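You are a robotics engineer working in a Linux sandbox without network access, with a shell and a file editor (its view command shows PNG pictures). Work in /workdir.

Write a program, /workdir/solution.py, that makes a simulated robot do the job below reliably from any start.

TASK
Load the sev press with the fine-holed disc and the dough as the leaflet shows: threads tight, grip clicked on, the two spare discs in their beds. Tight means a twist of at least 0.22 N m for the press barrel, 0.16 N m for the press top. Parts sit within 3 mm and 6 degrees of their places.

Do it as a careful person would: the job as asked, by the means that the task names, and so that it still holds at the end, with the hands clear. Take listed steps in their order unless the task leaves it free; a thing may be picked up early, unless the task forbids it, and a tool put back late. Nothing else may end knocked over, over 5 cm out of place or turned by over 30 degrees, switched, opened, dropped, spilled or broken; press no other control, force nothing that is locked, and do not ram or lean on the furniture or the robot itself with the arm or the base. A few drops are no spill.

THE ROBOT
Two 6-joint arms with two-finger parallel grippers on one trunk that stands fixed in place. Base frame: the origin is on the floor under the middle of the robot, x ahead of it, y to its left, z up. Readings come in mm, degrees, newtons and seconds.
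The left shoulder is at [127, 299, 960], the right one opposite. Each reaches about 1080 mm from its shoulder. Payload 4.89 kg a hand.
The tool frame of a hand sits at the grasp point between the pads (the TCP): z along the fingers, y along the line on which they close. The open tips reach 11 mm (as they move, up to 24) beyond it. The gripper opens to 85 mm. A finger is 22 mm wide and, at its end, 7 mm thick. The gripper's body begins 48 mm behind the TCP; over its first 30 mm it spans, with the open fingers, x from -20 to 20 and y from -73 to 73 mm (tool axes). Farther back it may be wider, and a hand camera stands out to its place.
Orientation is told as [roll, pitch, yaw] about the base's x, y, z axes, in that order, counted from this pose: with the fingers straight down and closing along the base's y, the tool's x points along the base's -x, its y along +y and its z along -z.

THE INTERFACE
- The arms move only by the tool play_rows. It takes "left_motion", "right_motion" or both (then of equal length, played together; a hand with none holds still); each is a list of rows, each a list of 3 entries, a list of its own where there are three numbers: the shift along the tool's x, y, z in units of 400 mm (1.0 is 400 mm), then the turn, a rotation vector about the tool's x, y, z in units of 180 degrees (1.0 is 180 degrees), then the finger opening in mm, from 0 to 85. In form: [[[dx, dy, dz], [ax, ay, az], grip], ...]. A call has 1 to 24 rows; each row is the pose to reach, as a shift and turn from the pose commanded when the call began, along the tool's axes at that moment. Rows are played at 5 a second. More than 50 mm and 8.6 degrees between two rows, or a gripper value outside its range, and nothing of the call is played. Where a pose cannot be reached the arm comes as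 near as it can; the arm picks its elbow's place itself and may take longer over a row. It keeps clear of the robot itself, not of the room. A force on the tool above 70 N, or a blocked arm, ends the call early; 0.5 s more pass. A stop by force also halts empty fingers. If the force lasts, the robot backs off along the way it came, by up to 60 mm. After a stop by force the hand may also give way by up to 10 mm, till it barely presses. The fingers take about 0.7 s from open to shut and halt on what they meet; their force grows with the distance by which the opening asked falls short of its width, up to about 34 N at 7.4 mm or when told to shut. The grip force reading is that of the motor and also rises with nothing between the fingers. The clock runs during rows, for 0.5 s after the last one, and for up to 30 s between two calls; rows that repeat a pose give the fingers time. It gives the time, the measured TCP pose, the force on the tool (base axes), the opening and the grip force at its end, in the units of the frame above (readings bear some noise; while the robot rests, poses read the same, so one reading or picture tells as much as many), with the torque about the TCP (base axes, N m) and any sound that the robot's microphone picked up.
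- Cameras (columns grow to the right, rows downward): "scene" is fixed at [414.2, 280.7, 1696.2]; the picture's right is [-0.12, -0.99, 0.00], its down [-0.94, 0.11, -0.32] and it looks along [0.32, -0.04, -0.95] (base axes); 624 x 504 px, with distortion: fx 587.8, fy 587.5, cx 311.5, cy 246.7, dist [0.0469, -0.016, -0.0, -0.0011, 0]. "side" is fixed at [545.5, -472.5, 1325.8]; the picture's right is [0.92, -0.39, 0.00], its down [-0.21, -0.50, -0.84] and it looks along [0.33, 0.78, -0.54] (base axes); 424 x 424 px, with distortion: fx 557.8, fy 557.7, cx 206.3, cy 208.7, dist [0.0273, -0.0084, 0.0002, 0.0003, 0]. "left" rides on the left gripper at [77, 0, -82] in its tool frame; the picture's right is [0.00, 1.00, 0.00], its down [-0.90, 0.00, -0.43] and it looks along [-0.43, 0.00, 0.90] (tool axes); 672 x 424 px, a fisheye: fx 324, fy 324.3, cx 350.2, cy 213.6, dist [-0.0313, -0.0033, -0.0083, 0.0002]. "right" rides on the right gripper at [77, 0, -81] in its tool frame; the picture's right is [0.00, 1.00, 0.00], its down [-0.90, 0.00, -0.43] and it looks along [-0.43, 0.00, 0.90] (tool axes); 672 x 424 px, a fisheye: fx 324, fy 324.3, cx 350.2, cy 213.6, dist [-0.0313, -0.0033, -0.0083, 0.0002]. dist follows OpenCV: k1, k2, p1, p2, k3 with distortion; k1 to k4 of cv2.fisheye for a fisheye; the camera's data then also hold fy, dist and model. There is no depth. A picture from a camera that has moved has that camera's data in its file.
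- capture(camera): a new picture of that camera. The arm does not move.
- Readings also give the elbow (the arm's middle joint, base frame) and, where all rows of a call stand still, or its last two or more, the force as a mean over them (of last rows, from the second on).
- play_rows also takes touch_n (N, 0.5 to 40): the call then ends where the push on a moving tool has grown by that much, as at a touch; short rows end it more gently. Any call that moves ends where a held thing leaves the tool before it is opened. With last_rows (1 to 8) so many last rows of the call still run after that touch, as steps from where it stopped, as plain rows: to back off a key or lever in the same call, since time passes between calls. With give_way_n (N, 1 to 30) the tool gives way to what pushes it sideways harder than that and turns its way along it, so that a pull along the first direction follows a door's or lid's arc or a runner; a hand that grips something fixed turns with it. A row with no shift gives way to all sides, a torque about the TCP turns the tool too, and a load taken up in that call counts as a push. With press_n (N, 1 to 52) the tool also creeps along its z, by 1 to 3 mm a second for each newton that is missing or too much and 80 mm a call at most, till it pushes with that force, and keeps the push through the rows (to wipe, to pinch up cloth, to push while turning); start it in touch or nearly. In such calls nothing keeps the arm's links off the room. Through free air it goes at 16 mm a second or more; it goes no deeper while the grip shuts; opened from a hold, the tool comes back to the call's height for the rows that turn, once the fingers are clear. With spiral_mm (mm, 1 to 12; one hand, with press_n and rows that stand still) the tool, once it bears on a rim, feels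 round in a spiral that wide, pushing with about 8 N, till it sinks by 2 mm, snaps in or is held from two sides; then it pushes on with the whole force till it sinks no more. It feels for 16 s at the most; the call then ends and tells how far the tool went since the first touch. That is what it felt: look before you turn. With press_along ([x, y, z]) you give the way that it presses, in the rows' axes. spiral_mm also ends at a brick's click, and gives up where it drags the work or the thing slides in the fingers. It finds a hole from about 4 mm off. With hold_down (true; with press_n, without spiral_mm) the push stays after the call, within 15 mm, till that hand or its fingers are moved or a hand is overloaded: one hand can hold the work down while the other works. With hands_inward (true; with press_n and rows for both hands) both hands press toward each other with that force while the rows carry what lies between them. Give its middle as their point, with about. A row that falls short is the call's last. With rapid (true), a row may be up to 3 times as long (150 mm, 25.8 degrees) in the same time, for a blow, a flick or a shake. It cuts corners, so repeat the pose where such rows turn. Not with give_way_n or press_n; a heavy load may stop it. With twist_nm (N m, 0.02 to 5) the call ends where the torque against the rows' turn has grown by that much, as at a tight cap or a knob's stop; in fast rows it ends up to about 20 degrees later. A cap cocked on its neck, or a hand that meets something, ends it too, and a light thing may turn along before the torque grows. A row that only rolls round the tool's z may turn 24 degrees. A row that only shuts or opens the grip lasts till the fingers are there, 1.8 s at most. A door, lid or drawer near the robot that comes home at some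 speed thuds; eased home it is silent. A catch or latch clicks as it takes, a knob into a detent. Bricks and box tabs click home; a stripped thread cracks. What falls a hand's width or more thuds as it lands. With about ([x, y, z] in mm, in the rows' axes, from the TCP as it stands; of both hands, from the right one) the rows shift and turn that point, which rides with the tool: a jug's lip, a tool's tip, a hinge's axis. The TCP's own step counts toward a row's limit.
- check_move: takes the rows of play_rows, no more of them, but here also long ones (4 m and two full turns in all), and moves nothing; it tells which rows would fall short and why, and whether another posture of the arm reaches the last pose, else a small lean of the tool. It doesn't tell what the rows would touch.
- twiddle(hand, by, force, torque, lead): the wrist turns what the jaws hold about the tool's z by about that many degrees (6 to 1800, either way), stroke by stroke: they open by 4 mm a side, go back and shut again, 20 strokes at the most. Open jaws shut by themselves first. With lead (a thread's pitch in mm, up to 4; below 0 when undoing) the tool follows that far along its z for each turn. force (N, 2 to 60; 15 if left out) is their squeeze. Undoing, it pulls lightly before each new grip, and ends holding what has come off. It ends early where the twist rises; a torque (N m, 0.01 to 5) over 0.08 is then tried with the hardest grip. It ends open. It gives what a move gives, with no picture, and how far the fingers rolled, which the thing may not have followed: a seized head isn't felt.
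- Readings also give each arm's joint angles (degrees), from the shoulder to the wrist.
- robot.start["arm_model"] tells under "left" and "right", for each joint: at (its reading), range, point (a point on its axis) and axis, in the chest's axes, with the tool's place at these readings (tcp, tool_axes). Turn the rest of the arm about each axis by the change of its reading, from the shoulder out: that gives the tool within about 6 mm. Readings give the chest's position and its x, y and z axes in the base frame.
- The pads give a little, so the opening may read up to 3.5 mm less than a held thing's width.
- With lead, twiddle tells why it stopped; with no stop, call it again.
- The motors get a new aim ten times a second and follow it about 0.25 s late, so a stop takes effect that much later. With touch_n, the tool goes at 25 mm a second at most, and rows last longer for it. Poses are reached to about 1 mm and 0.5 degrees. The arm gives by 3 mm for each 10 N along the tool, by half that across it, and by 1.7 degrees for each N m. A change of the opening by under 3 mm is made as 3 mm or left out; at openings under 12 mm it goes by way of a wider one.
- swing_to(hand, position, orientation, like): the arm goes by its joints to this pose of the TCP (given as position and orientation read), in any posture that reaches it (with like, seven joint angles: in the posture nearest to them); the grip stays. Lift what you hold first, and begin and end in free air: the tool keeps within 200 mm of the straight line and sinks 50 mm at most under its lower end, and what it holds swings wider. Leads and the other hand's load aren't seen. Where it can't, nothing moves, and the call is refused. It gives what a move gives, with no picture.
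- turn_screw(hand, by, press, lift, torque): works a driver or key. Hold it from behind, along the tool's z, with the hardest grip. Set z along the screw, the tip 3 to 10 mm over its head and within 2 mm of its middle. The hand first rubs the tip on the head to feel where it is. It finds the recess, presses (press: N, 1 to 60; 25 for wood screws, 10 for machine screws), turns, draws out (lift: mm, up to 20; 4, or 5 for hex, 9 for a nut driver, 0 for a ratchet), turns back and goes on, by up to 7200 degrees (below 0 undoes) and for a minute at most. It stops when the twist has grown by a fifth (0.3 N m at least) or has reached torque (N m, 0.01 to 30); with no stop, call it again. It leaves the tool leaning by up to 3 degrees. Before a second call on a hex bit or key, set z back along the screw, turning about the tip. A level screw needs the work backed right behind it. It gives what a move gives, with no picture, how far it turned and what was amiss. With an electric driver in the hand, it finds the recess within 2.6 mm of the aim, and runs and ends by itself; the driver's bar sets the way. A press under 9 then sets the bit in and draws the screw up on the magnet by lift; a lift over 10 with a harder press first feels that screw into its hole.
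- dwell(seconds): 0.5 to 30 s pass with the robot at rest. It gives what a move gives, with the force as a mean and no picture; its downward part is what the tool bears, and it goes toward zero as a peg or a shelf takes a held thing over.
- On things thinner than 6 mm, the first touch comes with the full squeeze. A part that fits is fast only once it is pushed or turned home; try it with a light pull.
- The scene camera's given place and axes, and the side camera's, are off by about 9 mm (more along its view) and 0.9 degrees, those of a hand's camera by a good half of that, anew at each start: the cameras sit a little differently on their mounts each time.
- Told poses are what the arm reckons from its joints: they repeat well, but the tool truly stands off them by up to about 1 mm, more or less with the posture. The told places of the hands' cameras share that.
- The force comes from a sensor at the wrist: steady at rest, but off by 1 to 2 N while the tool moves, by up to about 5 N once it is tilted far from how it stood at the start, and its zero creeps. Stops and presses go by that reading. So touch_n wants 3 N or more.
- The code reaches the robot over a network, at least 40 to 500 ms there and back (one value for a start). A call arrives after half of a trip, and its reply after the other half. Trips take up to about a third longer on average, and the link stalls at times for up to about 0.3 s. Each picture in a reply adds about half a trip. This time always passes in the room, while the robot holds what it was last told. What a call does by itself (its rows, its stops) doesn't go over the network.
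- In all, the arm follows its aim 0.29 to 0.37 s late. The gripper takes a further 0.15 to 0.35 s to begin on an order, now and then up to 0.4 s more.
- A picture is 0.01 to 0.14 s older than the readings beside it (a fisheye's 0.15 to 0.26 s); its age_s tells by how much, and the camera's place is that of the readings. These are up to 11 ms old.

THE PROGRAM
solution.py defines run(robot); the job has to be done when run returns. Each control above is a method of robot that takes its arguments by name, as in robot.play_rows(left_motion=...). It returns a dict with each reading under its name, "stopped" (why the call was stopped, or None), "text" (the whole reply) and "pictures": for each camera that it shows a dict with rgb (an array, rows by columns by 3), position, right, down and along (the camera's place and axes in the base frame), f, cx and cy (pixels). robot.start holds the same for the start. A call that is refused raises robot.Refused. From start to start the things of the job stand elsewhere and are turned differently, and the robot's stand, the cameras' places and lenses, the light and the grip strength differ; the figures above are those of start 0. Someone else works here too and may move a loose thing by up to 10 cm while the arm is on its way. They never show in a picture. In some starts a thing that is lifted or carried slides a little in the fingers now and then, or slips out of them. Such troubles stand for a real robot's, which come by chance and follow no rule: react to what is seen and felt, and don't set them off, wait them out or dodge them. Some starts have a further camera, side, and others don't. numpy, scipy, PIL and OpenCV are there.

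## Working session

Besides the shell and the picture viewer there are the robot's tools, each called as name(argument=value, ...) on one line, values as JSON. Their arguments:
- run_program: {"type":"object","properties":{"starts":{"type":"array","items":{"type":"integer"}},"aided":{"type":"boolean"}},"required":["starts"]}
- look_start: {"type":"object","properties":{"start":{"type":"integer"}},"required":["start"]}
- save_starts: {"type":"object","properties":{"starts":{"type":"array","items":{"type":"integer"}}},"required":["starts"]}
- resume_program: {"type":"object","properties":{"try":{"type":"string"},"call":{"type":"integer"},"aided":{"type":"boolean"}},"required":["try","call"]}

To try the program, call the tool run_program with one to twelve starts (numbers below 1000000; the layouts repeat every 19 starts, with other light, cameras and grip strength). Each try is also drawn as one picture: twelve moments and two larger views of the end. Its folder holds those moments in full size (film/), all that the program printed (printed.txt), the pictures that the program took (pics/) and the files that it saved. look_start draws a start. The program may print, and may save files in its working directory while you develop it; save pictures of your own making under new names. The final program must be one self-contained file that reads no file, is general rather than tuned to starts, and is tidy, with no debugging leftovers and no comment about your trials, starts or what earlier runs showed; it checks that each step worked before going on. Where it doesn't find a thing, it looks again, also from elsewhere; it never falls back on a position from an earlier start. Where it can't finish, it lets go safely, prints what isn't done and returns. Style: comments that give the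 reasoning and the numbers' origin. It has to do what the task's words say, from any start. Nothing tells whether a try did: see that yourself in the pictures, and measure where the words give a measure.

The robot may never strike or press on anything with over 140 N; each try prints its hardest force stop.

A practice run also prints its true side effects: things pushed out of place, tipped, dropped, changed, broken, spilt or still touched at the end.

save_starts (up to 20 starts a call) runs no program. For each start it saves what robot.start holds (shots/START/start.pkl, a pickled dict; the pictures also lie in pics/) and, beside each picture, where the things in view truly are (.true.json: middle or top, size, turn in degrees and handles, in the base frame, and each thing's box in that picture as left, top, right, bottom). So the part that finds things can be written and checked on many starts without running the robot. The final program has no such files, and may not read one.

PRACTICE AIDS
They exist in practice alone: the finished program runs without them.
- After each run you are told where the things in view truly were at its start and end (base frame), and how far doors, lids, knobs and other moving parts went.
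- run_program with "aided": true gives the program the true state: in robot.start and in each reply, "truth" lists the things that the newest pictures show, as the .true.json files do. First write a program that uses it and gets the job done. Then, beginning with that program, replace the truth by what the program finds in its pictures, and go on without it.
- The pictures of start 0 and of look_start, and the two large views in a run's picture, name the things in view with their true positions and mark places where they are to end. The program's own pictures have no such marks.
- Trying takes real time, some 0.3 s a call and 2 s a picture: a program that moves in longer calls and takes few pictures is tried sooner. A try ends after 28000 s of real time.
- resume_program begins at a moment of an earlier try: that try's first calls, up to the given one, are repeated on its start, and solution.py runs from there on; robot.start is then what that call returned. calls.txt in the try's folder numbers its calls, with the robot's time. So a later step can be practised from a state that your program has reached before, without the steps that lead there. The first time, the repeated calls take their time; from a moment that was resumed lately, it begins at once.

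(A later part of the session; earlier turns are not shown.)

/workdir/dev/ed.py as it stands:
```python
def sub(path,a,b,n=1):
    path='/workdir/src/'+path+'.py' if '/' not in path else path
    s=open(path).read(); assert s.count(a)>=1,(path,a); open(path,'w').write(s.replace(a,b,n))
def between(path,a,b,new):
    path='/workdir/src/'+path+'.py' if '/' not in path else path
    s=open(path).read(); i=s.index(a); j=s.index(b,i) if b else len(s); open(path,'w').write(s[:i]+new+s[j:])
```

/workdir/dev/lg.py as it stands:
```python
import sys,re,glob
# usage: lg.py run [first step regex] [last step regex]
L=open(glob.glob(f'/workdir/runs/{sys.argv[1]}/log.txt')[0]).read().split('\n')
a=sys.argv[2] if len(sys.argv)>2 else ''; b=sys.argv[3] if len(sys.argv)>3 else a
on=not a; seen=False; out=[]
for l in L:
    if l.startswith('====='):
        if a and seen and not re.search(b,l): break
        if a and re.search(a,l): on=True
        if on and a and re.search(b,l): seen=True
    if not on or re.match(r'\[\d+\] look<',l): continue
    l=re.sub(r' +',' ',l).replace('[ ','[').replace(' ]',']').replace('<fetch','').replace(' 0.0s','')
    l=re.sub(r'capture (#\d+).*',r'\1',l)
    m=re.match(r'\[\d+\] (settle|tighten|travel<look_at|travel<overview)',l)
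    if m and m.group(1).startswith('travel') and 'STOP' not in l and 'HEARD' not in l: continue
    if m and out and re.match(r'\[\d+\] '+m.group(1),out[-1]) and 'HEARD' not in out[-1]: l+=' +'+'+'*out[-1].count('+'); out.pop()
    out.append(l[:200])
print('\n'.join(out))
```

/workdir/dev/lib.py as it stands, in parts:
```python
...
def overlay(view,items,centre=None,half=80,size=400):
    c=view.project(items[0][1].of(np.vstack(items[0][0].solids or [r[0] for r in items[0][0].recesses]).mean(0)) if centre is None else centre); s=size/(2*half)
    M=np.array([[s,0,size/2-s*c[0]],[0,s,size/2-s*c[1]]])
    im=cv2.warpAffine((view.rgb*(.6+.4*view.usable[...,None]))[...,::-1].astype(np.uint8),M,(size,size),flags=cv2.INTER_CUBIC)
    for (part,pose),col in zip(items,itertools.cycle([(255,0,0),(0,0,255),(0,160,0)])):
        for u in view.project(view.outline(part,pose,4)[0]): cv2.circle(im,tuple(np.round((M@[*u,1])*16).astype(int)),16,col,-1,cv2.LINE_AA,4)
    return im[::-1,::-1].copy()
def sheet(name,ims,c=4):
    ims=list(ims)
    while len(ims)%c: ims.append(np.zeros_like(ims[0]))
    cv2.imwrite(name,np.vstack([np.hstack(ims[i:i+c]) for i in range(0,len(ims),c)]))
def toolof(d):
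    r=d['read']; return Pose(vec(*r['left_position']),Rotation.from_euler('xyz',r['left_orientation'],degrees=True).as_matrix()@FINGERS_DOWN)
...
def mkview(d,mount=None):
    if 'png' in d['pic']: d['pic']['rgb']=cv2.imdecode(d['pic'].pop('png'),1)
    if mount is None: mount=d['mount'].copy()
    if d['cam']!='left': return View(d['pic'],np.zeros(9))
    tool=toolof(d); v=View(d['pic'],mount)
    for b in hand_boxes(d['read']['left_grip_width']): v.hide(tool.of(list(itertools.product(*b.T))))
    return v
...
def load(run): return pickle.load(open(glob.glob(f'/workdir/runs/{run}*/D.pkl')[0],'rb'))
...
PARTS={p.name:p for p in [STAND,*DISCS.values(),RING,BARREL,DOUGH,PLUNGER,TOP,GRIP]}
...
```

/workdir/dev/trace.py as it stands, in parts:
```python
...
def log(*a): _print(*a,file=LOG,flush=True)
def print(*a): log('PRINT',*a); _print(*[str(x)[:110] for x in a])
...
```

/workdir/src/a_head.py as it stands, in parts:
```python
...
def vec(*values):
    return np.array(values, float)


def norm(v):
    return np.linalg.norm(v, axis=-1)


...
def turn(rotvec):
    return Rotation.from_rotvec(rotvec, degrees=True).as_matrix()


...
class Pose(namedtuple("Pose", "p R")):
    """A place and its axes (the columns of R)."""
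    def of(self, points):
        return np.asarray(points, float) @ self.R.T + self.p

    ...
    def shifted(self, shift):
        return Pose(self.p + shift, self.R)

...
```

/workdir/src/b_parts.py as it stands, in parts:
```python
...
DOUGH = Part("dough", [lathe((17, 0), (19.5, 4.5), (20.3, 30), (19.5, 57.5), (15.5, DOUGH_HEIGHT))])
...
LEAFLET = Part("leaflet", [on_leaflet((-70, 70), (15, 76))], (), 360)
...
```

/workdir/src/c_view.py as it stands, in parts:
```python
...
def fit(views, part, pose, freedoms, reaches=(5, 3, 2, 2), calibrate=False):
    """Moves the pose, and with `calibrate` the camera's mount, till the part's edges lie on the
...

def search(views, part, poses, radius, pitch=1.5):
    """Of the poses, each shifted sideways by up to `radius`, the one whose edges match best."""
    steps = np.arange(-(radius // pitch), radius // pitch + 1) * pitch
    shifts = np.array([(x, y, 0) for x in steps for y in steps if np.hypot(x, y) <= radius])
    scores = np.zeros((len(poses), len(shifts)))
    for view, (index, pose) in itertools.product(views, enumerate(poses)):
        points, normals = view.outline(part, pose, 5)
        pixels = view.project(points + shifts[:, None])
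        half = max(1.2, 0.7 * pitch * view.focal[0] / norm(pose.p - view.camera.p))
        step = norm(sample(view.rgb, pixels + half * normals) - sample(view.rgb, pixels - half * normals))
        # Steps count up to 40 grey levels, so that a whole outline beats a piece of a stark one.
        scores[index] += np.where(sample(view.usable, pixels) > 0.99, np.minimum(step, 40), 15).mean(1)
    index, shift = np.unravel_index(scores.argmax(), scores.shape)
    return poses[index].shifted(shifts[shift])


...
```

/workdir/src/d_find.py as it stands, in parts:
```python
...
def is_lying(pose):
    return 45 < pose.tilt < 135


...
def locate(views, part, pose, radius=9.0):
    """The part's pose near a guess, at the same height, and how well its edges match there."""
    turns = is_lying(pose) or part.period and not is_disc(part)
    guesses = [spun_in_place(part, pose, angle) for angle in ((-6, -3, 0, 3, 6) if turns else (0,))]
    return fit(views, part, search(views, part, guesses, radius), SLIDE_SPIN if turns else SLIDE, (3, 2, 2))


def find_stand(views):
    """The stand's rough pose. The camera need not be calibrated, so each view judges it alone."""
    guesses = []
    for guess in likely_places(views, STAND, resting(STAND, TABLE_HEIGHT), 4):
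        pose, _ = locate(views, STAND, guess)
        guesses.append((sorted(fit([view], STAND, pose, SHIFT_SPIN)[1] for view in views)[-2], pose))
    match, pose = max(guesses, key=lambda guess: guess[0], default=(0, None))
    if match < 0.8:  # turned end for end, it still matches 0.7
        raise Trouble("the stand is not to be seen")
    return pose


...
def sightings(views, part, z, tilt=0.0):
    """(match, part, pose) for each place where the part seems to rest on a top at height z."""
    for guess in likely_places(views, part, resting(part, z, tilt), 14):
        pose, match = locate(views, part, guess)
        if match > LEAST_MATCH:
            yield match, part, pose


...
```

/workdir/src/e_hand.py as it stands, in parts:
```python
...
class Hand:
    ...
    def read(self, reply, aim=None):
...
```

View /workdir/tmp/a.png

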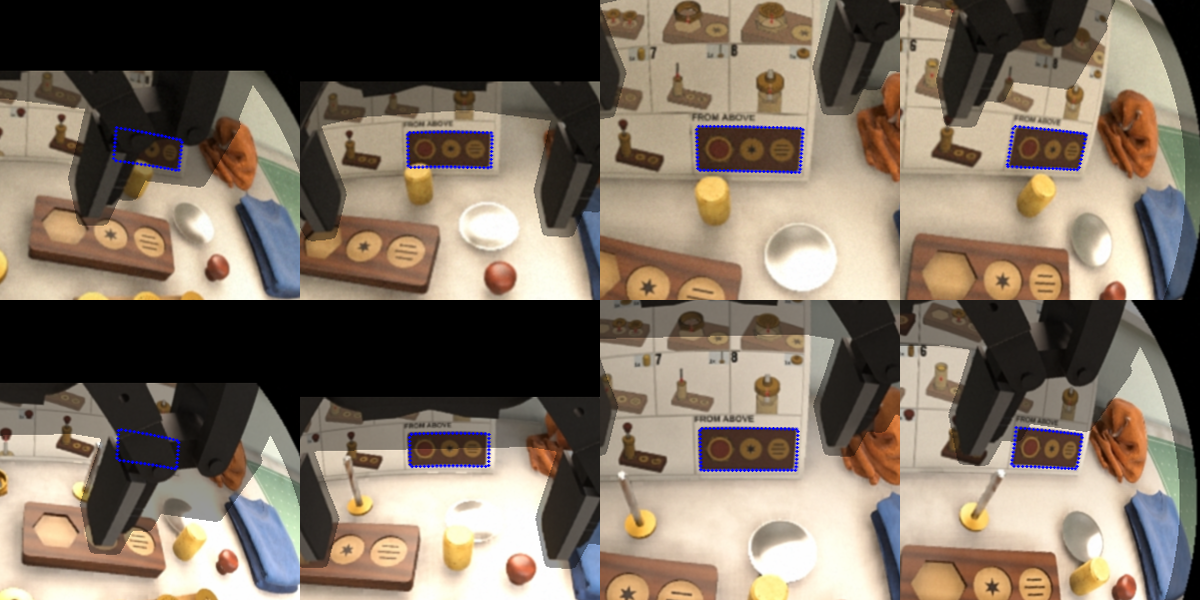

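```bash
cd /workdir && cat > tmp/e.py <<'E'
exec(open('/workdir/dev/ed.py').read())
between('c_view','def search(','    scores = np.zeros','''def search(views, part, poses, radius, pitch=1.5, ways=np.eye(3)[:2]):
    """Of the poses, each shifted along these ways by up to `radius`, the one whose edges match best."""
    steps = np.arange(-(radius // pitch), radius // pitch + 1) * pitch
    shifts = np.array([s for s in itertools.product(steps, repeat=len(ways)) if norm(s) <= radius]) @ ways
''')
sub('d_find','''        pose, match = locate(views, part, guess)
        if match > LEAST''','''        pose, match = locate(views, part, guess, 22 if part is LEAFLET else 9)  # a slope's footprint is vague
        if match > LEAST''')
sub('d_find','def find_stand(','''def slid_to(view, part, tool, in_hand):
    """A held part's pose in the tool's axes, if it has slid along the pads or turned on them. One view
    errs by up to 2 mm, so a lesser change doesn't count."""
    ways = tool.R.T
    shifts = np.c_[ways, np.zeros((3, 3))]
    seen, match = fit([view], part, tool @ in_hand, shifts, (3, 2, 2))
    pads = vec(0, 0, 10)
    guesses = [tool @ Pose(pads, turn(vec(0, angle, 0))) @ in_hand.shifted(-pads) for angle in range(-12, 13, 2)]
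    found = search([view], part, guesses, 10, 1.0, ways[[0, 2]])
    other, better = fit([view], part, found, np.vstack([shifts, np.r_[0, 0, 0, ways[1]]]), (3, 2, 2))
    return seen, match, other, better


def find_stand(''')
E
python3 tmp/e.py; cat > tmp/a.py <<'E'
exec(open('/workdir/dev/lib.py').read())
rng=np.random.default_rng(0); R={}
for run in ['050_start24','050_start31','049_start27','027_start31','027_start37','027_start30','027_start19','027_start22','027_start27']:
    D=load(run)
    for d in D:
        if not d['held']: continue
        P=PARTS[d['held']]; v=mkview(d); tool=toolof(d); ih=Pose(*d['in_hand']); b=tool@ih
        if is_lying(b): continue
        def dev(p): return '%s t%.1f'%(((p.p-b.p)@tool.R).round(1).tolist(),np.degrees(np.arccos(min(1,p.R[:,2]@b.R[:,2]))))
        s,m,o,m2=slid_to(v,P,tool,ih)
        s3,m3,o3,m4=slid_to(v,P,tool,ih.shifted(vec(0,0,-4)))
        R.setdefault(P.name[-4:],[]).append('%s %-20s %.2f | %-24s %.2f || %-20s %.2f | %-24s %.2f'%(run[-2:],dev(s)[:-5],m,dev(o),m2,dev(s3)[:-5],m3,dev(o3),m4))
for k,r in R.items(): print(k); print('\n'.join(r[:14] if k!='disc' else r[::3]))
E
python3 tmp/a.py
```

```text
top
24 [0.1, -0.4, -0.1]    0.95 | [0.3, -0.4, -0.3] t0.5   0.95 || [2.2, -0.6, -6.5]    0.29 | [0.3, -0.4, -0.2] t0.4   0.95
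24 [-0.1, 0.1, -0.2]    0.92 | [0.1, 0.1, -0.4] t0.5    0.95 || [2.6, -0.5, -6.3]    0.44 | [0.1, 0.1, -0.4] t0.5    0.95
31 [0.2, -0.0, 0.1]     0.94 | [0.4, -0.1, -0.1] t0.4   0.93 || [1.6, -0.0, -5.7]    0.19 | [0.4, -0.1, -0.1] t0.5   0.94
31 [0.3, -0.2, -0.3]    0.93 | [0.5, -0.2, -0.5] t0.5   0.95 || [1.3, -0.7, -5.6]    0.18 | [0.5, -0.2, -0.5] t0.5   0.95
31 [1.3, 0.2, -0.7]     0.93 | [1.5, 0.2, -0.9] t0.6    0.92 || [1.9, 0.1, -5.6]     0.19 | [1.5, 0.2, -0.9] t0.6    0.92
31 [1.0, -0.0, -0.8]    0.94 | [0.9, 0.0, -0.7] t0.3    0.94 || [2.3, -0.3, -5.8]    0.20 | [0.9, 0.0, -0.7] t0.3    0.94
27 [0.8, -0.2, -0.4]    0.92 | [1.0, -0.2, -0.7] t0.6   0.98 || [1.9, -0.1, -5.4]    0.21 | [1.0, -0.3, -0.6] t0.6   0.98
31 [0.5, -0.0, -0.7]    0.90 | [0.7, -0.0, -1.0] t0.6   0.92 || [2.0, -0.1, -4.3]    0.49 | [0.7, -0.0, -1.0] t0.6   0.92
37 [0.4, -0.2, -0.5]    0.90 | [0.5, -0.2, -0.6] t0.3   0.91 || [2.4, -0.3, -6.4]    0.32 | [0.5, -0.2, -0.6] t0.4   0.91
19 [0.1, -0.0, -0.4]    0.93 | [0.2, -0.0, -0.5] t0.4   0.92 || [1.6, 0.2, -5.6]     0.37 | [0.2, -0.0, -0.5] t0.4   0.92
rrel
31 [1.2, -0.8, -1.6]    0.75 | [8.9, 0.6, 15.6] t10.5   0.54 || [0.2, -0.2, -4.0]    0.33 | [6.5, 0.2, 10.6] t7.5    0.47
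31 [1.1, -0.1, -1.1]    0.70 | [1.6, -0.4, -1.6] t0.0   0.77 || [1.0, -0.4, -4.9]    0.40 | [1.6, -0.4, -1.6] t0.0   0.77
31 [0.7, -0.3, -2.3]    1.00 | [0.7, -0.3, -2.4] t0.2   1.00 || [0.7, -0.3, -2.3]    1.00 | [0.7, -0.3, -2.4] t0.2   1.00
31 [0.7, -0.1, 0.9]     0.54 | [0.1, 0.0, 3.0] t0.0     0.89 || [-0.1, 0.2, -3.4]    0.37 | [0.1, 0.0, 3.0] t0.0     0.89
31 [0.4, 0.2, -0.2]     0.84 | [0.3, 0.2, -0.2] t0.1    0.83 || [1.1, 0.3, -3.1]     0.51 | [0.3, 0.2, -0.2] t0.1    0.83
37 [0.1, -0.5, -1.5]    0.98 | [-0.3, -0.5, -1.2] t1.2  0.99 || [0.1, -0.5, -1.5]    0.97 | [-0.3, -0.5, -1.2] t1.2  0.99
37 [0.5, -0.5, -1.0]    0.91 | [0.6, -0.5, -1.0] t0.0   0.91 || [1.0, -0.4, -3.2]    0.63 | [0.6, -0.5, -1.0] t0.0   0.91
19 [-0.0, -0.2, -1.1]   0.75 | [-0.5, -0.2, -1.8] t0.5  0.79 || [0.1, -0.2, -3.2]    0.57 | [-0.5, -0.2, -1.8] t0.5  0.79
19 [0.0, 0.1, -0.4]     0.89 | [0.2, 0.1, -0.3] t0.2    0.91 || [0.8, 0.0, -2.9]     0.65 | [0.2, 0.1, -0.3] t0.2    0.91
22 [-0.6, 0.3, -1.3]    1.00 | [-0.7, 0.3, -1.2] t0.3   1.00 || [-0.6, 0.3, -1.2]    1.00 | [-0.7, 0.3, -1.1] t0.3   1.00
22 [0.2, -0.3, -0.7]    0.89 | [0.2, -0.3, -0.4] t0.1   0.87 || [0.6, -0.3, -2.3]    0.61 | [0.2, -0.3, -0.4] t0.1   0.87
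27 [0.1, 0.1, -0.6]     0.77 | [-0.2, 0.1, -1.1] t0.3   0.75 || [-0.6, -0.0, -4.1]   0.39 | [-0.2, 0.1, -1.1] t0.3   0.75
27 [0.2, -0.2, -0.5]    0.84 | [0.4, -0.2, -0.5] t0.1   0.82 || [0.9, -0.0, -3.0]    0.61 | [0.4, -0.2, -0.5] t0.1   0.82
ough
27 [-0.2, 0.0, 0.8]     0.49 | [-0.3, -0.3, 1.5] t0.9   0.41 || [-0.3, 0.3, -3.7]    0.35 | [-0.3, -0.2, 2.2] t2.0   0.47
31 [-0.7, 0.0, 0.8]     0.52 | [-0.9, -0.1, 0.3] t1.2   0.53 || [-0.4, -0.1, -2.7]   0.31 | [-0.9, 0.2, 0.8] t0.2    0.49
37 [-0.4, -0.1, 1.1]    0.52 | [-3.2, 0.3, 4.3] t0.7    0.49 || [0.6, -0.1, -5.4]    0.29 | [-3.2, 0.4, 3.2] t0.9    0.52
19 [-1.0, -0.5, 0.3]    0.39 | [-14.4, -0.1, 12.7] t8.0 0.47 || [-0.0, 0.1, -3.8]    0.39 | [-3.0, -0.0, 0.2] t10.5  0.43
nger
27 [-1.4, -0.2, 2.5]    0.95 | [-1.3, -0.1, 2.2] t4.4   0.81 || [-0.6, -0.2, -0.7]   0.74 | [-1.5, -0.1, 2.5] t4.4   0.82
31 [-0.5, 0.2, 1.0]     0.92 | [-1.1, 0.2, 1.4] t6.2    0.85 || [-0.6, 0.2, 1.0]     0.91 | [-0.9, 0.2, 1.2] t4.3    0.88
37 [0.0, -0.4, 0.5]     0.95 | [-0.6, -0.5, 2.1] t3.9   0.89 || [0.4, -0.4, -1.7]    0.86 | [-0.6, -0.5, 2.0] t3.9   0.89
19 [-0.6, -0.1, 0.4]    0.96 | [-0.9, -0.1, 0.6] t4.1   0.93 || [0.2, -0.0, -2.3]    0.88 | [-0.4, -0.1, -0.4] t0.4  0.95
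disc
31 [0.4, -0.3, -0.2]    1.00 | [0.2, -0.3, -0.0] t0.2   1.00 || [2.3, 0.5, -7.5]     0.32 | [0.2, -0.3, -0.0] t0.2   1.00
37 [0.1, -0.6, -0.6]    1.00 | [-0.2, -0.6, -0.2] t0.4  1.00 || [-1.0, 1.6, -3.3]    0.33 | [-0.2, -0.6, -0.2] t0.4  1.00
30 [-0.2, -0.0, -0.4]   1.00 | [-0.2, -0.0, -0.4] t0.1  1.00 || [1.0, 0.0, -2.6]     0.66 | [-0.2, 0.0, -0.4] t0.1   1.00
19 [1.3, 0.2, -2.4]     0.92 | [0.3, 0.2, -1.0] t1.6    0.93 || [2.7, 0.2, -7.4]     0.46 | [0.2, 0.2, -1.0] t1.6    0.92
22 [-0.0, -0.2, -0.8]   0.96 | [-0.9, -0.1, 0.4] t1.1   0.95 || [1.7, 0.4, -5.5]     0.20 | [-0.9, -0.1, 0.4] t1.1   0.96
27 [0.8, -1.1, -0.3]    0.88 | [0.2, -0.9, 1.2] t2.8    0.90 || [-1.1, 1.2, -1.4]    0.18 | [-0.1, -1.0, 1.7] t3.3   0.91
ring
31 [-0.3, 0.1, 0.6]     0.87 | [-0.5, 0.1, 0.8] t0.6    0.89 || [2.7, -0.1, -6.7]    0.53 | [-0.5, 0.1, 0.8] t0.6    0.88
37 [-0.2, -0.3, 1.0]    0.78 | [-0.3, -0.3, 1.3] t0.0   0.71 || [3.0, -0.5, -7.9]    0.53 | [-0.4, -0.3, 1.4] t0.0   0.71
19 [-0.2, 0.1, 0.2]     0.90 | [-0.4, 0.1, 0.4] t0.5    0.89 || [1.5, 0.3, -5.8]     0.48 | [-0.4, 0.1, 0.4] t0.5    0.89
22 [-0.7, 0.5, 0.3]     0.89 | [-0.9, 0.5, 0.6] t0.6    0.89 || [2.2, -0.1, -6.8]    0.62 | [-0.9, 0.5, 0.6] t0.6    0.88
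27 [-0.0, -0.2, 0.3]    0.95 | [-0.1, -0.2, 0.5] t0.4   0.94 || [2.4, 0.0, -6.4]     0.62 | [-0.1, -0.2, 0.5] t0.4   0.94
grip
37 [0.7, -0.4, -0.3]    0.99 | [0.5, -0.4, -0.3] t0.5   1.00 || [0.4, 1.5, -4.6]     0.24 | [0.6, -0.4, -0.3] t0.4   1.00
19 [0.1, -0.1, -0.4]    0.95 | [-0.2, -0.1, -0.6] t1.1  0.98 || [2.8, -0.1, -6.0]    0.71 | [-0.2, -0.1, -0.6] t1.1  0.98
```

```bash
cd /workdir && cat > tmp/a.py <<'E'
exec(open('/workdir/dev/lib.py').read())
A=[];B=[]
for run in ['049_start27','027_start31','027_start37','027_start19']:
    D=load(run)
    for d in D:
        if d['held'] in('dough','plunger'):
            P=PARTS[d['held']]; v=mkview(d); b=toolof(d)@Pose(*d['in_hand'])
            (A if P is DOUGH else B).append(overlay(v,[(P,b)],half=110,size=400,centre=b.of((0,0,35 if P is DOUGH else 60))))
sheet('/workdir/tmp/a.png',A+B,4)
E
python3 tmp/a.py
```

```text
(no output)
```

View /workdir/tmp/a.png

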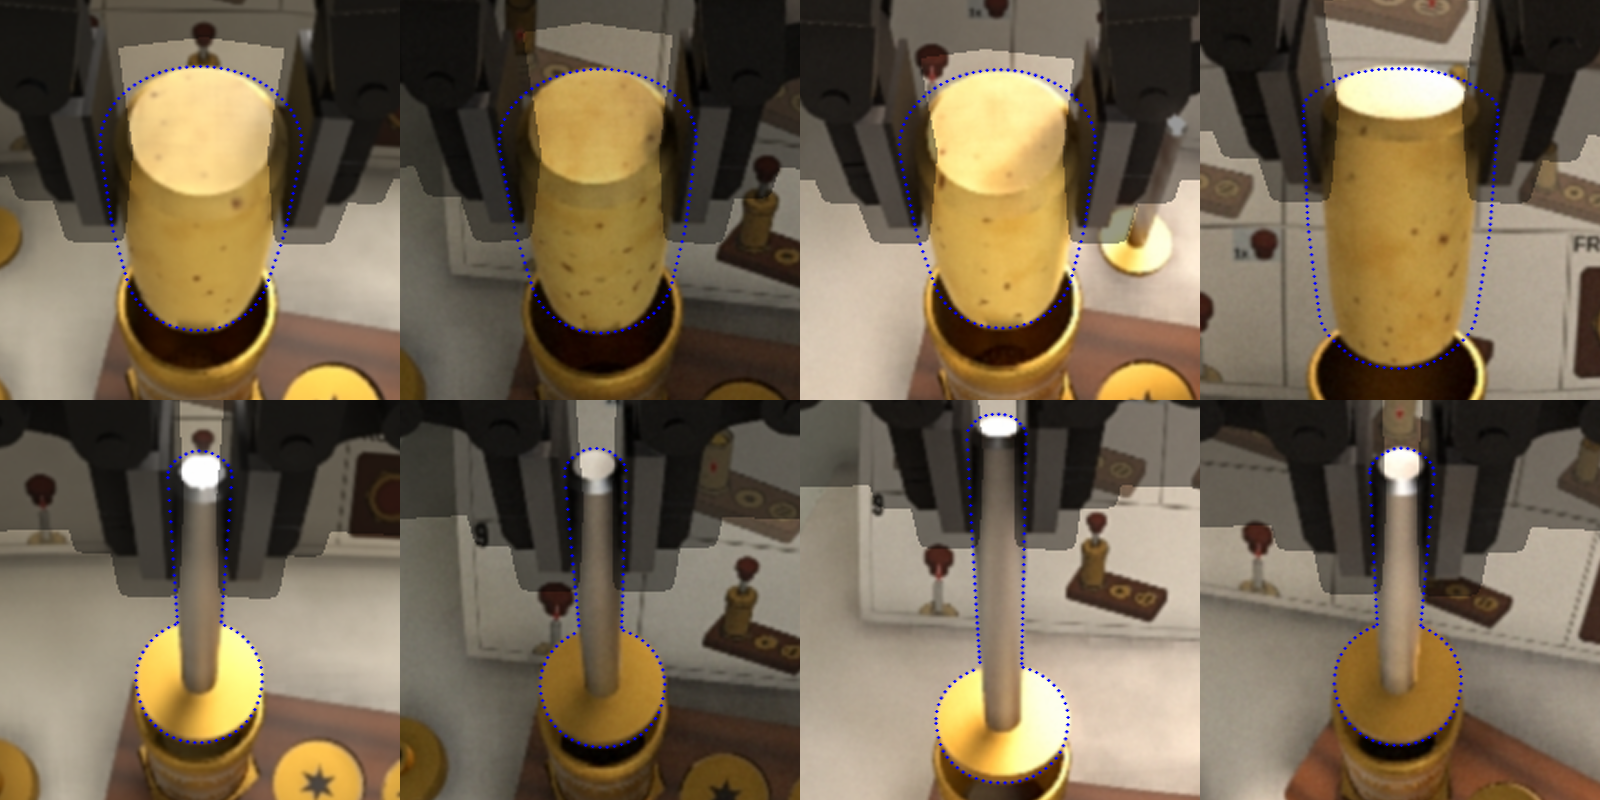

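```bash
cd /workdir; python3 - <<'E'
import re,glob
R={};F={}
for f in sorted(glob.glob('/workdir/runs/027_*/log.txt')+glob.glob('/workdir/runs/049_*/log.txt')):
    n=0
    for l in open(f):
        if l.startswith('====='): st=l[6:].split(' t=')[0]
        m=re.search(r'lower_to<insert \[\s*(\S+)\s+(\S+)\s+([\d.]+)',l)
        if m: z=float(m.group(3)); n+=1
        m=re.search(r'> insert\s+<\[\s*(\S+)\s+(\S+)\s+([\d.]+).*> (\S+) -> ',l)
        if m: R.setdefault((st,m.group(4)),[]).append((round(z-float(m.group(3)),1),n)); n=0
        m=re.search(r'> fit \[2\] (\S+) <\[(.*?)\].*-> \(<\[(.*?)\].*> ([\d.]+)\)',l)
        if m:
            a,b=([float(x) for x in m.group(i).split()] for i in (2,3)); F.setdefault(st,[]).append((round(((b[0]-a[0])**2+(b[1]-a[1])**2)**.5,1),round(b[2]-a[2],1),float(m.group(4))))
for k,v in R.items(): print(k,v)
for k,v in F.items(): print(k,v[:8])
E
python3 dev/lg.py 027_start37 "grip onto" "grip clicked" | grep -v "^\[[0-9]*\] #" | cut -c1-130 | sed -n 12,70p
```

```text
('ring into the stand', '7.00') [(0.1, 1), (0.1, 1), (-0.2, 1), (-0.1, 1), (0.0, 1)]
('barrel into the ring', '6.60') [(0.5, 1), (1.7, 1), (0.6, 1), (1.0, 26), (0.6, 1)]
('dough into the barrel', '31') [(-3.1, 2), (-2.9, 2), (-2.9, 2), (-3.1, 2)]
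('plunger onto the dough', '2.40') [(0.4, 1), (0.6, 1), (0.7, 1), (0.7, 1)]
('top over the rod', '10') [(-2.8, 1), (-3.3, 1), (-3.5, 1)]
('top over the rod', '5.00') [(-0.3, 1), (-3.2, 1), (-0.3, 1)]
('grip onto the rod', '12.50') [(-0.5, 1), (0.6, 1)]
('plunger onto the dough', '10') [(-3.5, 1)]
('plunger onto the dough', '5.00') [(-3.1, 1)]
ring into the stand [(0.4, 0.1, 0.86), (0.9, -0.2, 0.86), (0.3, -0.4, 0.82), (0.7, -0.1, 0.8), (0.2, -0.1, 0.78)]
barrel into the ring [(0.4, 0.4, 0.82), (0.8, 0.4, 0.78), (0.2, 0.2, 0.89), (1.4, -3.6, 0.3), (1.2, 0.6, 0.9), (0.2, 0.6, 0.9)]
barrel screwed tight [(0.5, 0.2, 0.78), (0.5, 0.4, 0.8), (0.7, 0.3, 0.9), (0.9, 0.2, 0.85), (0.4, 0.7, 0.87)]
dough into the barrel [(0.2, 0.2, 0.77), (0.1, 0.7, 0.82), (0.3, 0.7, 0.8), (0.2, 0.7, 0.8), (0.0, 0.4, 0.84), (0.1, 0.7, 0.81), (0.2, 0.4, 0.9), (0.2, 0.4, 0.92)]
plunger onto the dough [(0.6, -0.7, 0.87), (0.3, -0.5, 0.91), (0.6, -0.6, 0.84), (0.3, -0.2, 0.84), (0.2, -3.4, 0.66)]
top over the rod [(0.7, -0.5, 0.67), (0.1, -6.8, 0.69), (2.1, -6.6, 0.79), (2.4, -6.4, 0.71), (2.3, -6.8, 0.69), (0.7, -0.3, 0.74)]
top screwed tight [(0.3, -0.7, 0.64), (0.1, -0.3, 0.74)]
grip onto the rod [(0.8, -0.5, 0.83), (0.6, 0.5, 0.93)]
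grip clicked on [(1.0, 0.3, 0.84), (1.0, 0.8, 0.94), (1.4, 0.3, 0.95)]
[340] travel<carry [895.6 302.1 989.8] [-0.1 0. 5.1] F [0. -0.4 -0.3] T -0.02 w 41.6 21.7 
 TRUE wooden palm grip [896.0, 302.0, 972.0] -127.0 0 [953.0, 991.0]
 > check_hold -> (<[895.8 302. 952.6] y-54.7 t0.1> <[895.3 301.6 952.8] y-54.7 t0.5> 1.00)
 > locate [1] stand <[890.4 240.6 739.3] y-95.0 t0.0> -> (<[891. 241.6 739.3] y-95.1 t0.0> 1.00)
[343] settle<insert [895.8 302.1 976.7] [-0.1 0. 4.6] F [-0.6 -0.1 -0.7] T -0.03 w 41.6 22.0 
[344] lower_to<insert [895.8 302.1 961.4] [-0.1 0. 4.6] F [0. 0.1 1.] T 0.0 w 41.6 22.2 touch
 > insert <[896.1 302.5 960.8] y4.8 t180.0> 12.50 -> True
[345] open_to<release [895.8 302.1 961.5] [-0.1 0. 4.6] F [0.2 0. 0.2] T 0.0 w 55.1 0.1 
 TRUE wooden palm grip [896.0, 302.0, 944.0] -127.0 0 [925.0, 963.0]
 > fit [2] grip <[896.2 302.5 923.6] y-95.0 t0.0> (8 5 3 2 2) -> (<[895.7 302.1 924.1] y-95.0 t0.0> 0.93)
===== grip clicked on t=682
 > shift_into_reach -> [-1.7 -19.9 0.]
[352] travel<push_stand [901.8 377.4 1007.5] [-0.2 -15. -89.9] F [-0.8 -0.9 0.1] T 0.03 w 85.3 0.1 
[353] open_to<push_stand [901.8 377.3 1007.5] [-0.2 -15. -89.9] F [-0.7 -0.9 0.2] T 0.02 w 0.0 22.3 
[354] travel<push_stand [902.1 378.3 807.1] [-0.2 -15. -89.9] F [0. 0.3 0.2] T 0.01 w 0.0 22.5 
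[355] lower_to<push_stand [902. 378.2 777.1] [-0.2 -15. -89.9] F [-1.1 -0.1 0.3] T 0.05 w 0.0 22.2 
[356] push_stand<click_grip [901. 365.3 777.] [-0.2 -15. -89.9] F [-0.1 0.2 -0.9] T 0.0 w 0.0 22.0 touch
[357] push_stand<click_grip [899.9 351. 778.1] [0. -14.2 -89.9] F [0.5 14.1 1.] T -0.06 w 0.0 22.7 
[358] push_stand<click_grip [900.4 360.4 776.] [-0.1 -14.9 -89.9] F [-0.2 -0.6 -0.3] T 0.03 w 0.0 22.6 
 TRUE sev press stand [890.0, 228.0, 754.0] -95.0 0 [740.0, 768.0]
 TRUE six-sided ring [896.0, 288.0, 770.0] 81.0 0 [761.0, 779.0]
 TRUE fine-holed disc [896.0, 287.0, 766.0] -76.0 0 [765.0, 767.0]
 TRUE potato dough roll [896.0, 288.0, 797.0] 79.0 0 [767.0, 827.0]
 TRUE plunger [896.0, 288.0, 882.0] -173.0 0 [827.0, 937.0]
 TRUE star disc [890.0, 221.0, 765.0] -92.0 0 [764.0, 766.0]
 TRUE slotted disc [884.0, 159.0, 765.0] -98.0 0 [764.0, 766.0]
 TRUE press barrel [896.0, 288.0, 820.0] 171.0 0 [767.0, 872.0]
 TRUE press top [896.0, 288.0, 874.0] -103.0 0 [861.0, 887.0]
 TRUE wooden palm grip [895.0, 288.0, 944.0] -127.0 0 [925.0, 963.0]
 > locate [2] stand <[888.7 220.7 739.3] y-95.0 t0.0> -> (<[889.7 227.6 739.3] y-95.0 t0.0> 0.92) 0.1s
 > push_stand [-1.7 -19.9 0.] -> None 0.5s
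 > fit [2] grip <[895.1 289. 923.6] y-95.0 t0.0> (8 5 3 2 2) -> (<[894.9 288. 924.4] y-95.0 t0.0> 0.94)
[371] travel<feel_top [894.1 288.1 1017.9] [0.1 -0.2 -0.2] F [-0.5 -0.2 -0.8] T 0.0 w 85.3 0.1 
[372] open_to<feel_top [894.1 288.1 1017.9] [0.1 -0.2 -0.2] F [-0.4 -0.3 -0.9] T 0.0 w 0.0 21.5 
[373] feel_top<press_grip_home [895. 288. 992.4] [0.1 -0.2 -0.2] F [-1.3 0.1 -0.1] T 0.0 w 0.0 20.8 
[374] lower_to<feel_top [894.9 288. 986.4] [0.1 -0.2 -0.2] F [0.2 -0.6 -0.2] T 0.0 w 0.0 22.0 touch
 > feel_top [894.9 288. 961.6] -> 962.01
 R [833.3 236.9 931.6] F [1.5 -1.6 1.1] w 40.3 0.1 elbow 49.5
[375] press_grip_home<click_grip [894.9 288.1 986.4] [0.1 -0.2 -0.2] F [-0.4 -0.7 0.1] T 0.0 w 0.0 21.3 
 R [884.6 278.2 907.6] F [1.4 -0.7 0.4] w 40.3 0.0 elbow 14.5
[376] press_grip_home<click_grip [895. 288. 986.4] [0.1 -0.2 -0.2] F [-0.4 0.1 -0.7] T 0.0 w 0.0 21.5 
 R [884.5 278.3 907.6] F [1. -0.5 0.3] w 12.0 27.7 elbow 14.5
[377] open_to<press_grip_home [894.9 288. 986.4] [0.1 -0.2 -0.2] F [-0.4 0. -0.4] T 0.01 w 0.0 21.8 
 R [884.4 278.3 907.6] F [1.4 0. 0.1] w 12.0 28.0 elbow 14.5
[378] press_grip_home<click_grip [894.9 287.9 986.3] [0.1 -0.2 -0.2] F [-0.4 0. 2.8] T 0.0 w 0.0 18.9 
 R [884.5 278.3 907.7] F [1.7 -0.4 -3.] w 12.0 27.7 elbow 14.5
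[379] press_grip_home<click_grip [895. 288. 986.3] [0.1 -0.3 -0.2] F [-0.6 0.1 4.7] T -0.01 w 0.0 17.6 
 R [884.5 278.3 907.7] F [1.6 -0.8 -4.1] w 12.0 27.5 elbow 14.4
[380] press_grip_home<click_grip [895.1 288. 986.2] [0.1 -0.3 -0.2] F [-0.6 0. 6.5] T 0.0 w 0.0 18.0 
 R [884.6 278.4 907.7] F [1.6 -0.6 -7.8] w 12.0 28.1 elbow 14.4
[381] press_grip_home<click_grip [895.3 288. 986.1] [0.1 -0.4 -0.2] F [-0.7 0.1 9.9] T 0.0 w 0.0 17.8 
 R [884.6 278.5 907.7] F [1.9 -0.5 -9.1] w 12.0 28.2 elbow 14.3
[382] press_grip_home<click_grip [895.6 288. 986.2] [0.1 -0.4 -0.2] F [-1.2 0.2 11.5] T 0.0 w 0.0 18.2 
 R [884.7 278.6 907.7] F [1.2 -0.7 -12.8] w 12.0 27.5 elbow 14.2
[383] press_grip_home<click_grip [895.2 288.1 986.] [0.1 -0.6 -0.2] F [-0.4 -0.6 14.5] T 0.0 w 0.0 18.2 
 R [885.1 278.6 907.5] F [2.1 -1.4 -16.8] w 12.0 27.8 elbow 14.1
[384] press_grip_home<click_grip [895.5 288.1 985.] [0.1 -0.5 -0.2] F [-2. 1.1 14.4] T -0.03 w 0.0 17.4 HEARD snap 
 R [884.6 279. 911.7] F [0.9 -0.5 0.5] w 40.0 0.0 elbow 14.2
[385] open_to<press_grip_home [895.2 287.6 982.4] [0.1 -0.5 -0.2] F [-0.4 -0.4 9.5] T -0.02 w 0.0 18.0 
```

```bash
cd /workdir && cat > tmp/a.py <<'E'
exec(open('/workdir/dev/lib.py').read())
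ims=[]
D=load('027_start30'); idx=[i for i,d in enumerate(D) if 'overview' in d['who'] and d['step'].startswith('slotted')]; print(idx[:8], D[idx[1]]['truth'].get('slotted disc'))
S=[D[idx[2]]]+[load(r)[k] for r,k in (('027_start19',0),('027_start31',1))]
for d in S:
    v=mkview(d); c=v.rgb[v.usable>0]; rk=c[np.argsort(c.sum(1))]; r,g,b=np.moveaxis(v.rgb/np.median(rk[len(rk)*6//10:],0),-1,0)
    y=(g-b)/(g+.1)
    ims+=[d['pic']['rgb'][::-1,::-1,::-1],cv2.applyColorMap((np.floor(np.clip(y,0,.79)*10)/7*255).astype(np.uint8),cv2.COLORMAP_JET)[::-1,::-1]]
sheet('/workdir/tmp/a.png',ims,2)
E
python3 tmp/a.py; python3 dev/lg.py 027_start30 "slotted" | head -22 | cut -c1-170
```

```text
[19, 20, 21, 22, 23, 24, 25, 26] {'name': 'slotted disc', 'centre': [811.0, 234.0, 769.0], 'size': [49.0, 49.0, 2.0], 'yaw': -118.0, 'tilt': 0, 'foot_top_z': [768.0, 770.0]}
===== slotted disc into its bed t=131
 > plan slotted disc [31] [2] 30 [2] -> (G(0,0,0) <[857.9 220.1 769.4] y53.7 t0.0>)
[69] travel<take [734.4 256.5 804.] [-0.1 0. 0.] F [0.2 0. -0.6] T 0.02 w 84.7 0.2 
[71] #16
 > locate [1] slotted disc <[733.9 257. 759.4] y81.0 t0.0> -> (<[734.6 257.1 759.4] y81.0 t0.0> 1.00)
 > read_disc <[734.6 257.1 759.4] y81.0 t0.0> -> (slotted disc <[734.6 257.1 759.4] y82.0 t0.0> 0.86) 0.1s
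[72] take [734.4 256.5 804.1] [-0.1 0. 0.] F [0.1 -0.4 -0.5] T 0.01 w 62.9 0.0 
[73] take [734.5 257.1 782.5] [-0.1 0. 0.] F [-0.4 -0.9 0.5] T 0.0 w 62.9 0.1 
[74] take [734.9 256.9 778.1] [-0.1 0. 0.] F [0.4 -0.5 -0.1] T 0.01 w 62.9 0.1 
[75] open_to<grip [734.9 257. 778.2] [-0.1 0. 0.] F [-0.1 -0.8 -0.1] T -0.01 w 48.4 31.1 
[76] lift<take [734.5 256.8 790.] [-0.1 0. 0.] F [0.2 -0.5 -1.1] T -0.01 w 48.4 31.6 
[77] travel<carry [857.9 219.6 813.9] [0. 0.3 -28.2] F [-0.1 -0.9 -0.1] T -0.01 w 37.1 0.1 STOP stopped in row 9 (left hand): the held thing left the tool; the commanded 
PRINT slotted disc into its bed: the hand did not arrive (stopped in row 9 (left hand): the held thing left the tool; the commanded pose is now the measured one)
[78] open_to<release [857.8 219.6 813.9] [0. 0.3 -28.2] F [0.4 -0.5 -0.4] T 0.0 w 49.3 0.0 
[81] #17
 TRUE slotted disc [811.0, 234.0, 769.0] -118.0 0 [768.0, 770.0]
[84] #18
 > fit [2] slotted disc <[857.9 220.1 763.4] y-126.3 t0.0> (8 5 3 2 2) -> (<[856.5 220.4 763.6] y-126.3 t0.0> 0.55)
 > read_disc <[856.5 220.4 763.6] y-126.3 t0.0> -> (slotted disc <[856.5 220.4 763.6] y-126.3 t0.0> 0.88) 0.1s
 > read_disc <[856.5 220.4 763.6] y-126.3 t0.0> -> (slotted disc <[856.5 220.4 763.6] y-125.3 t0.0> 0.55) 0.1s
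 > brassiness [2] <[856.5 220.4 763.6] y-126.3 t0.0> -> 0.36
PRINT slotted disc into its bed: not in place yet
```

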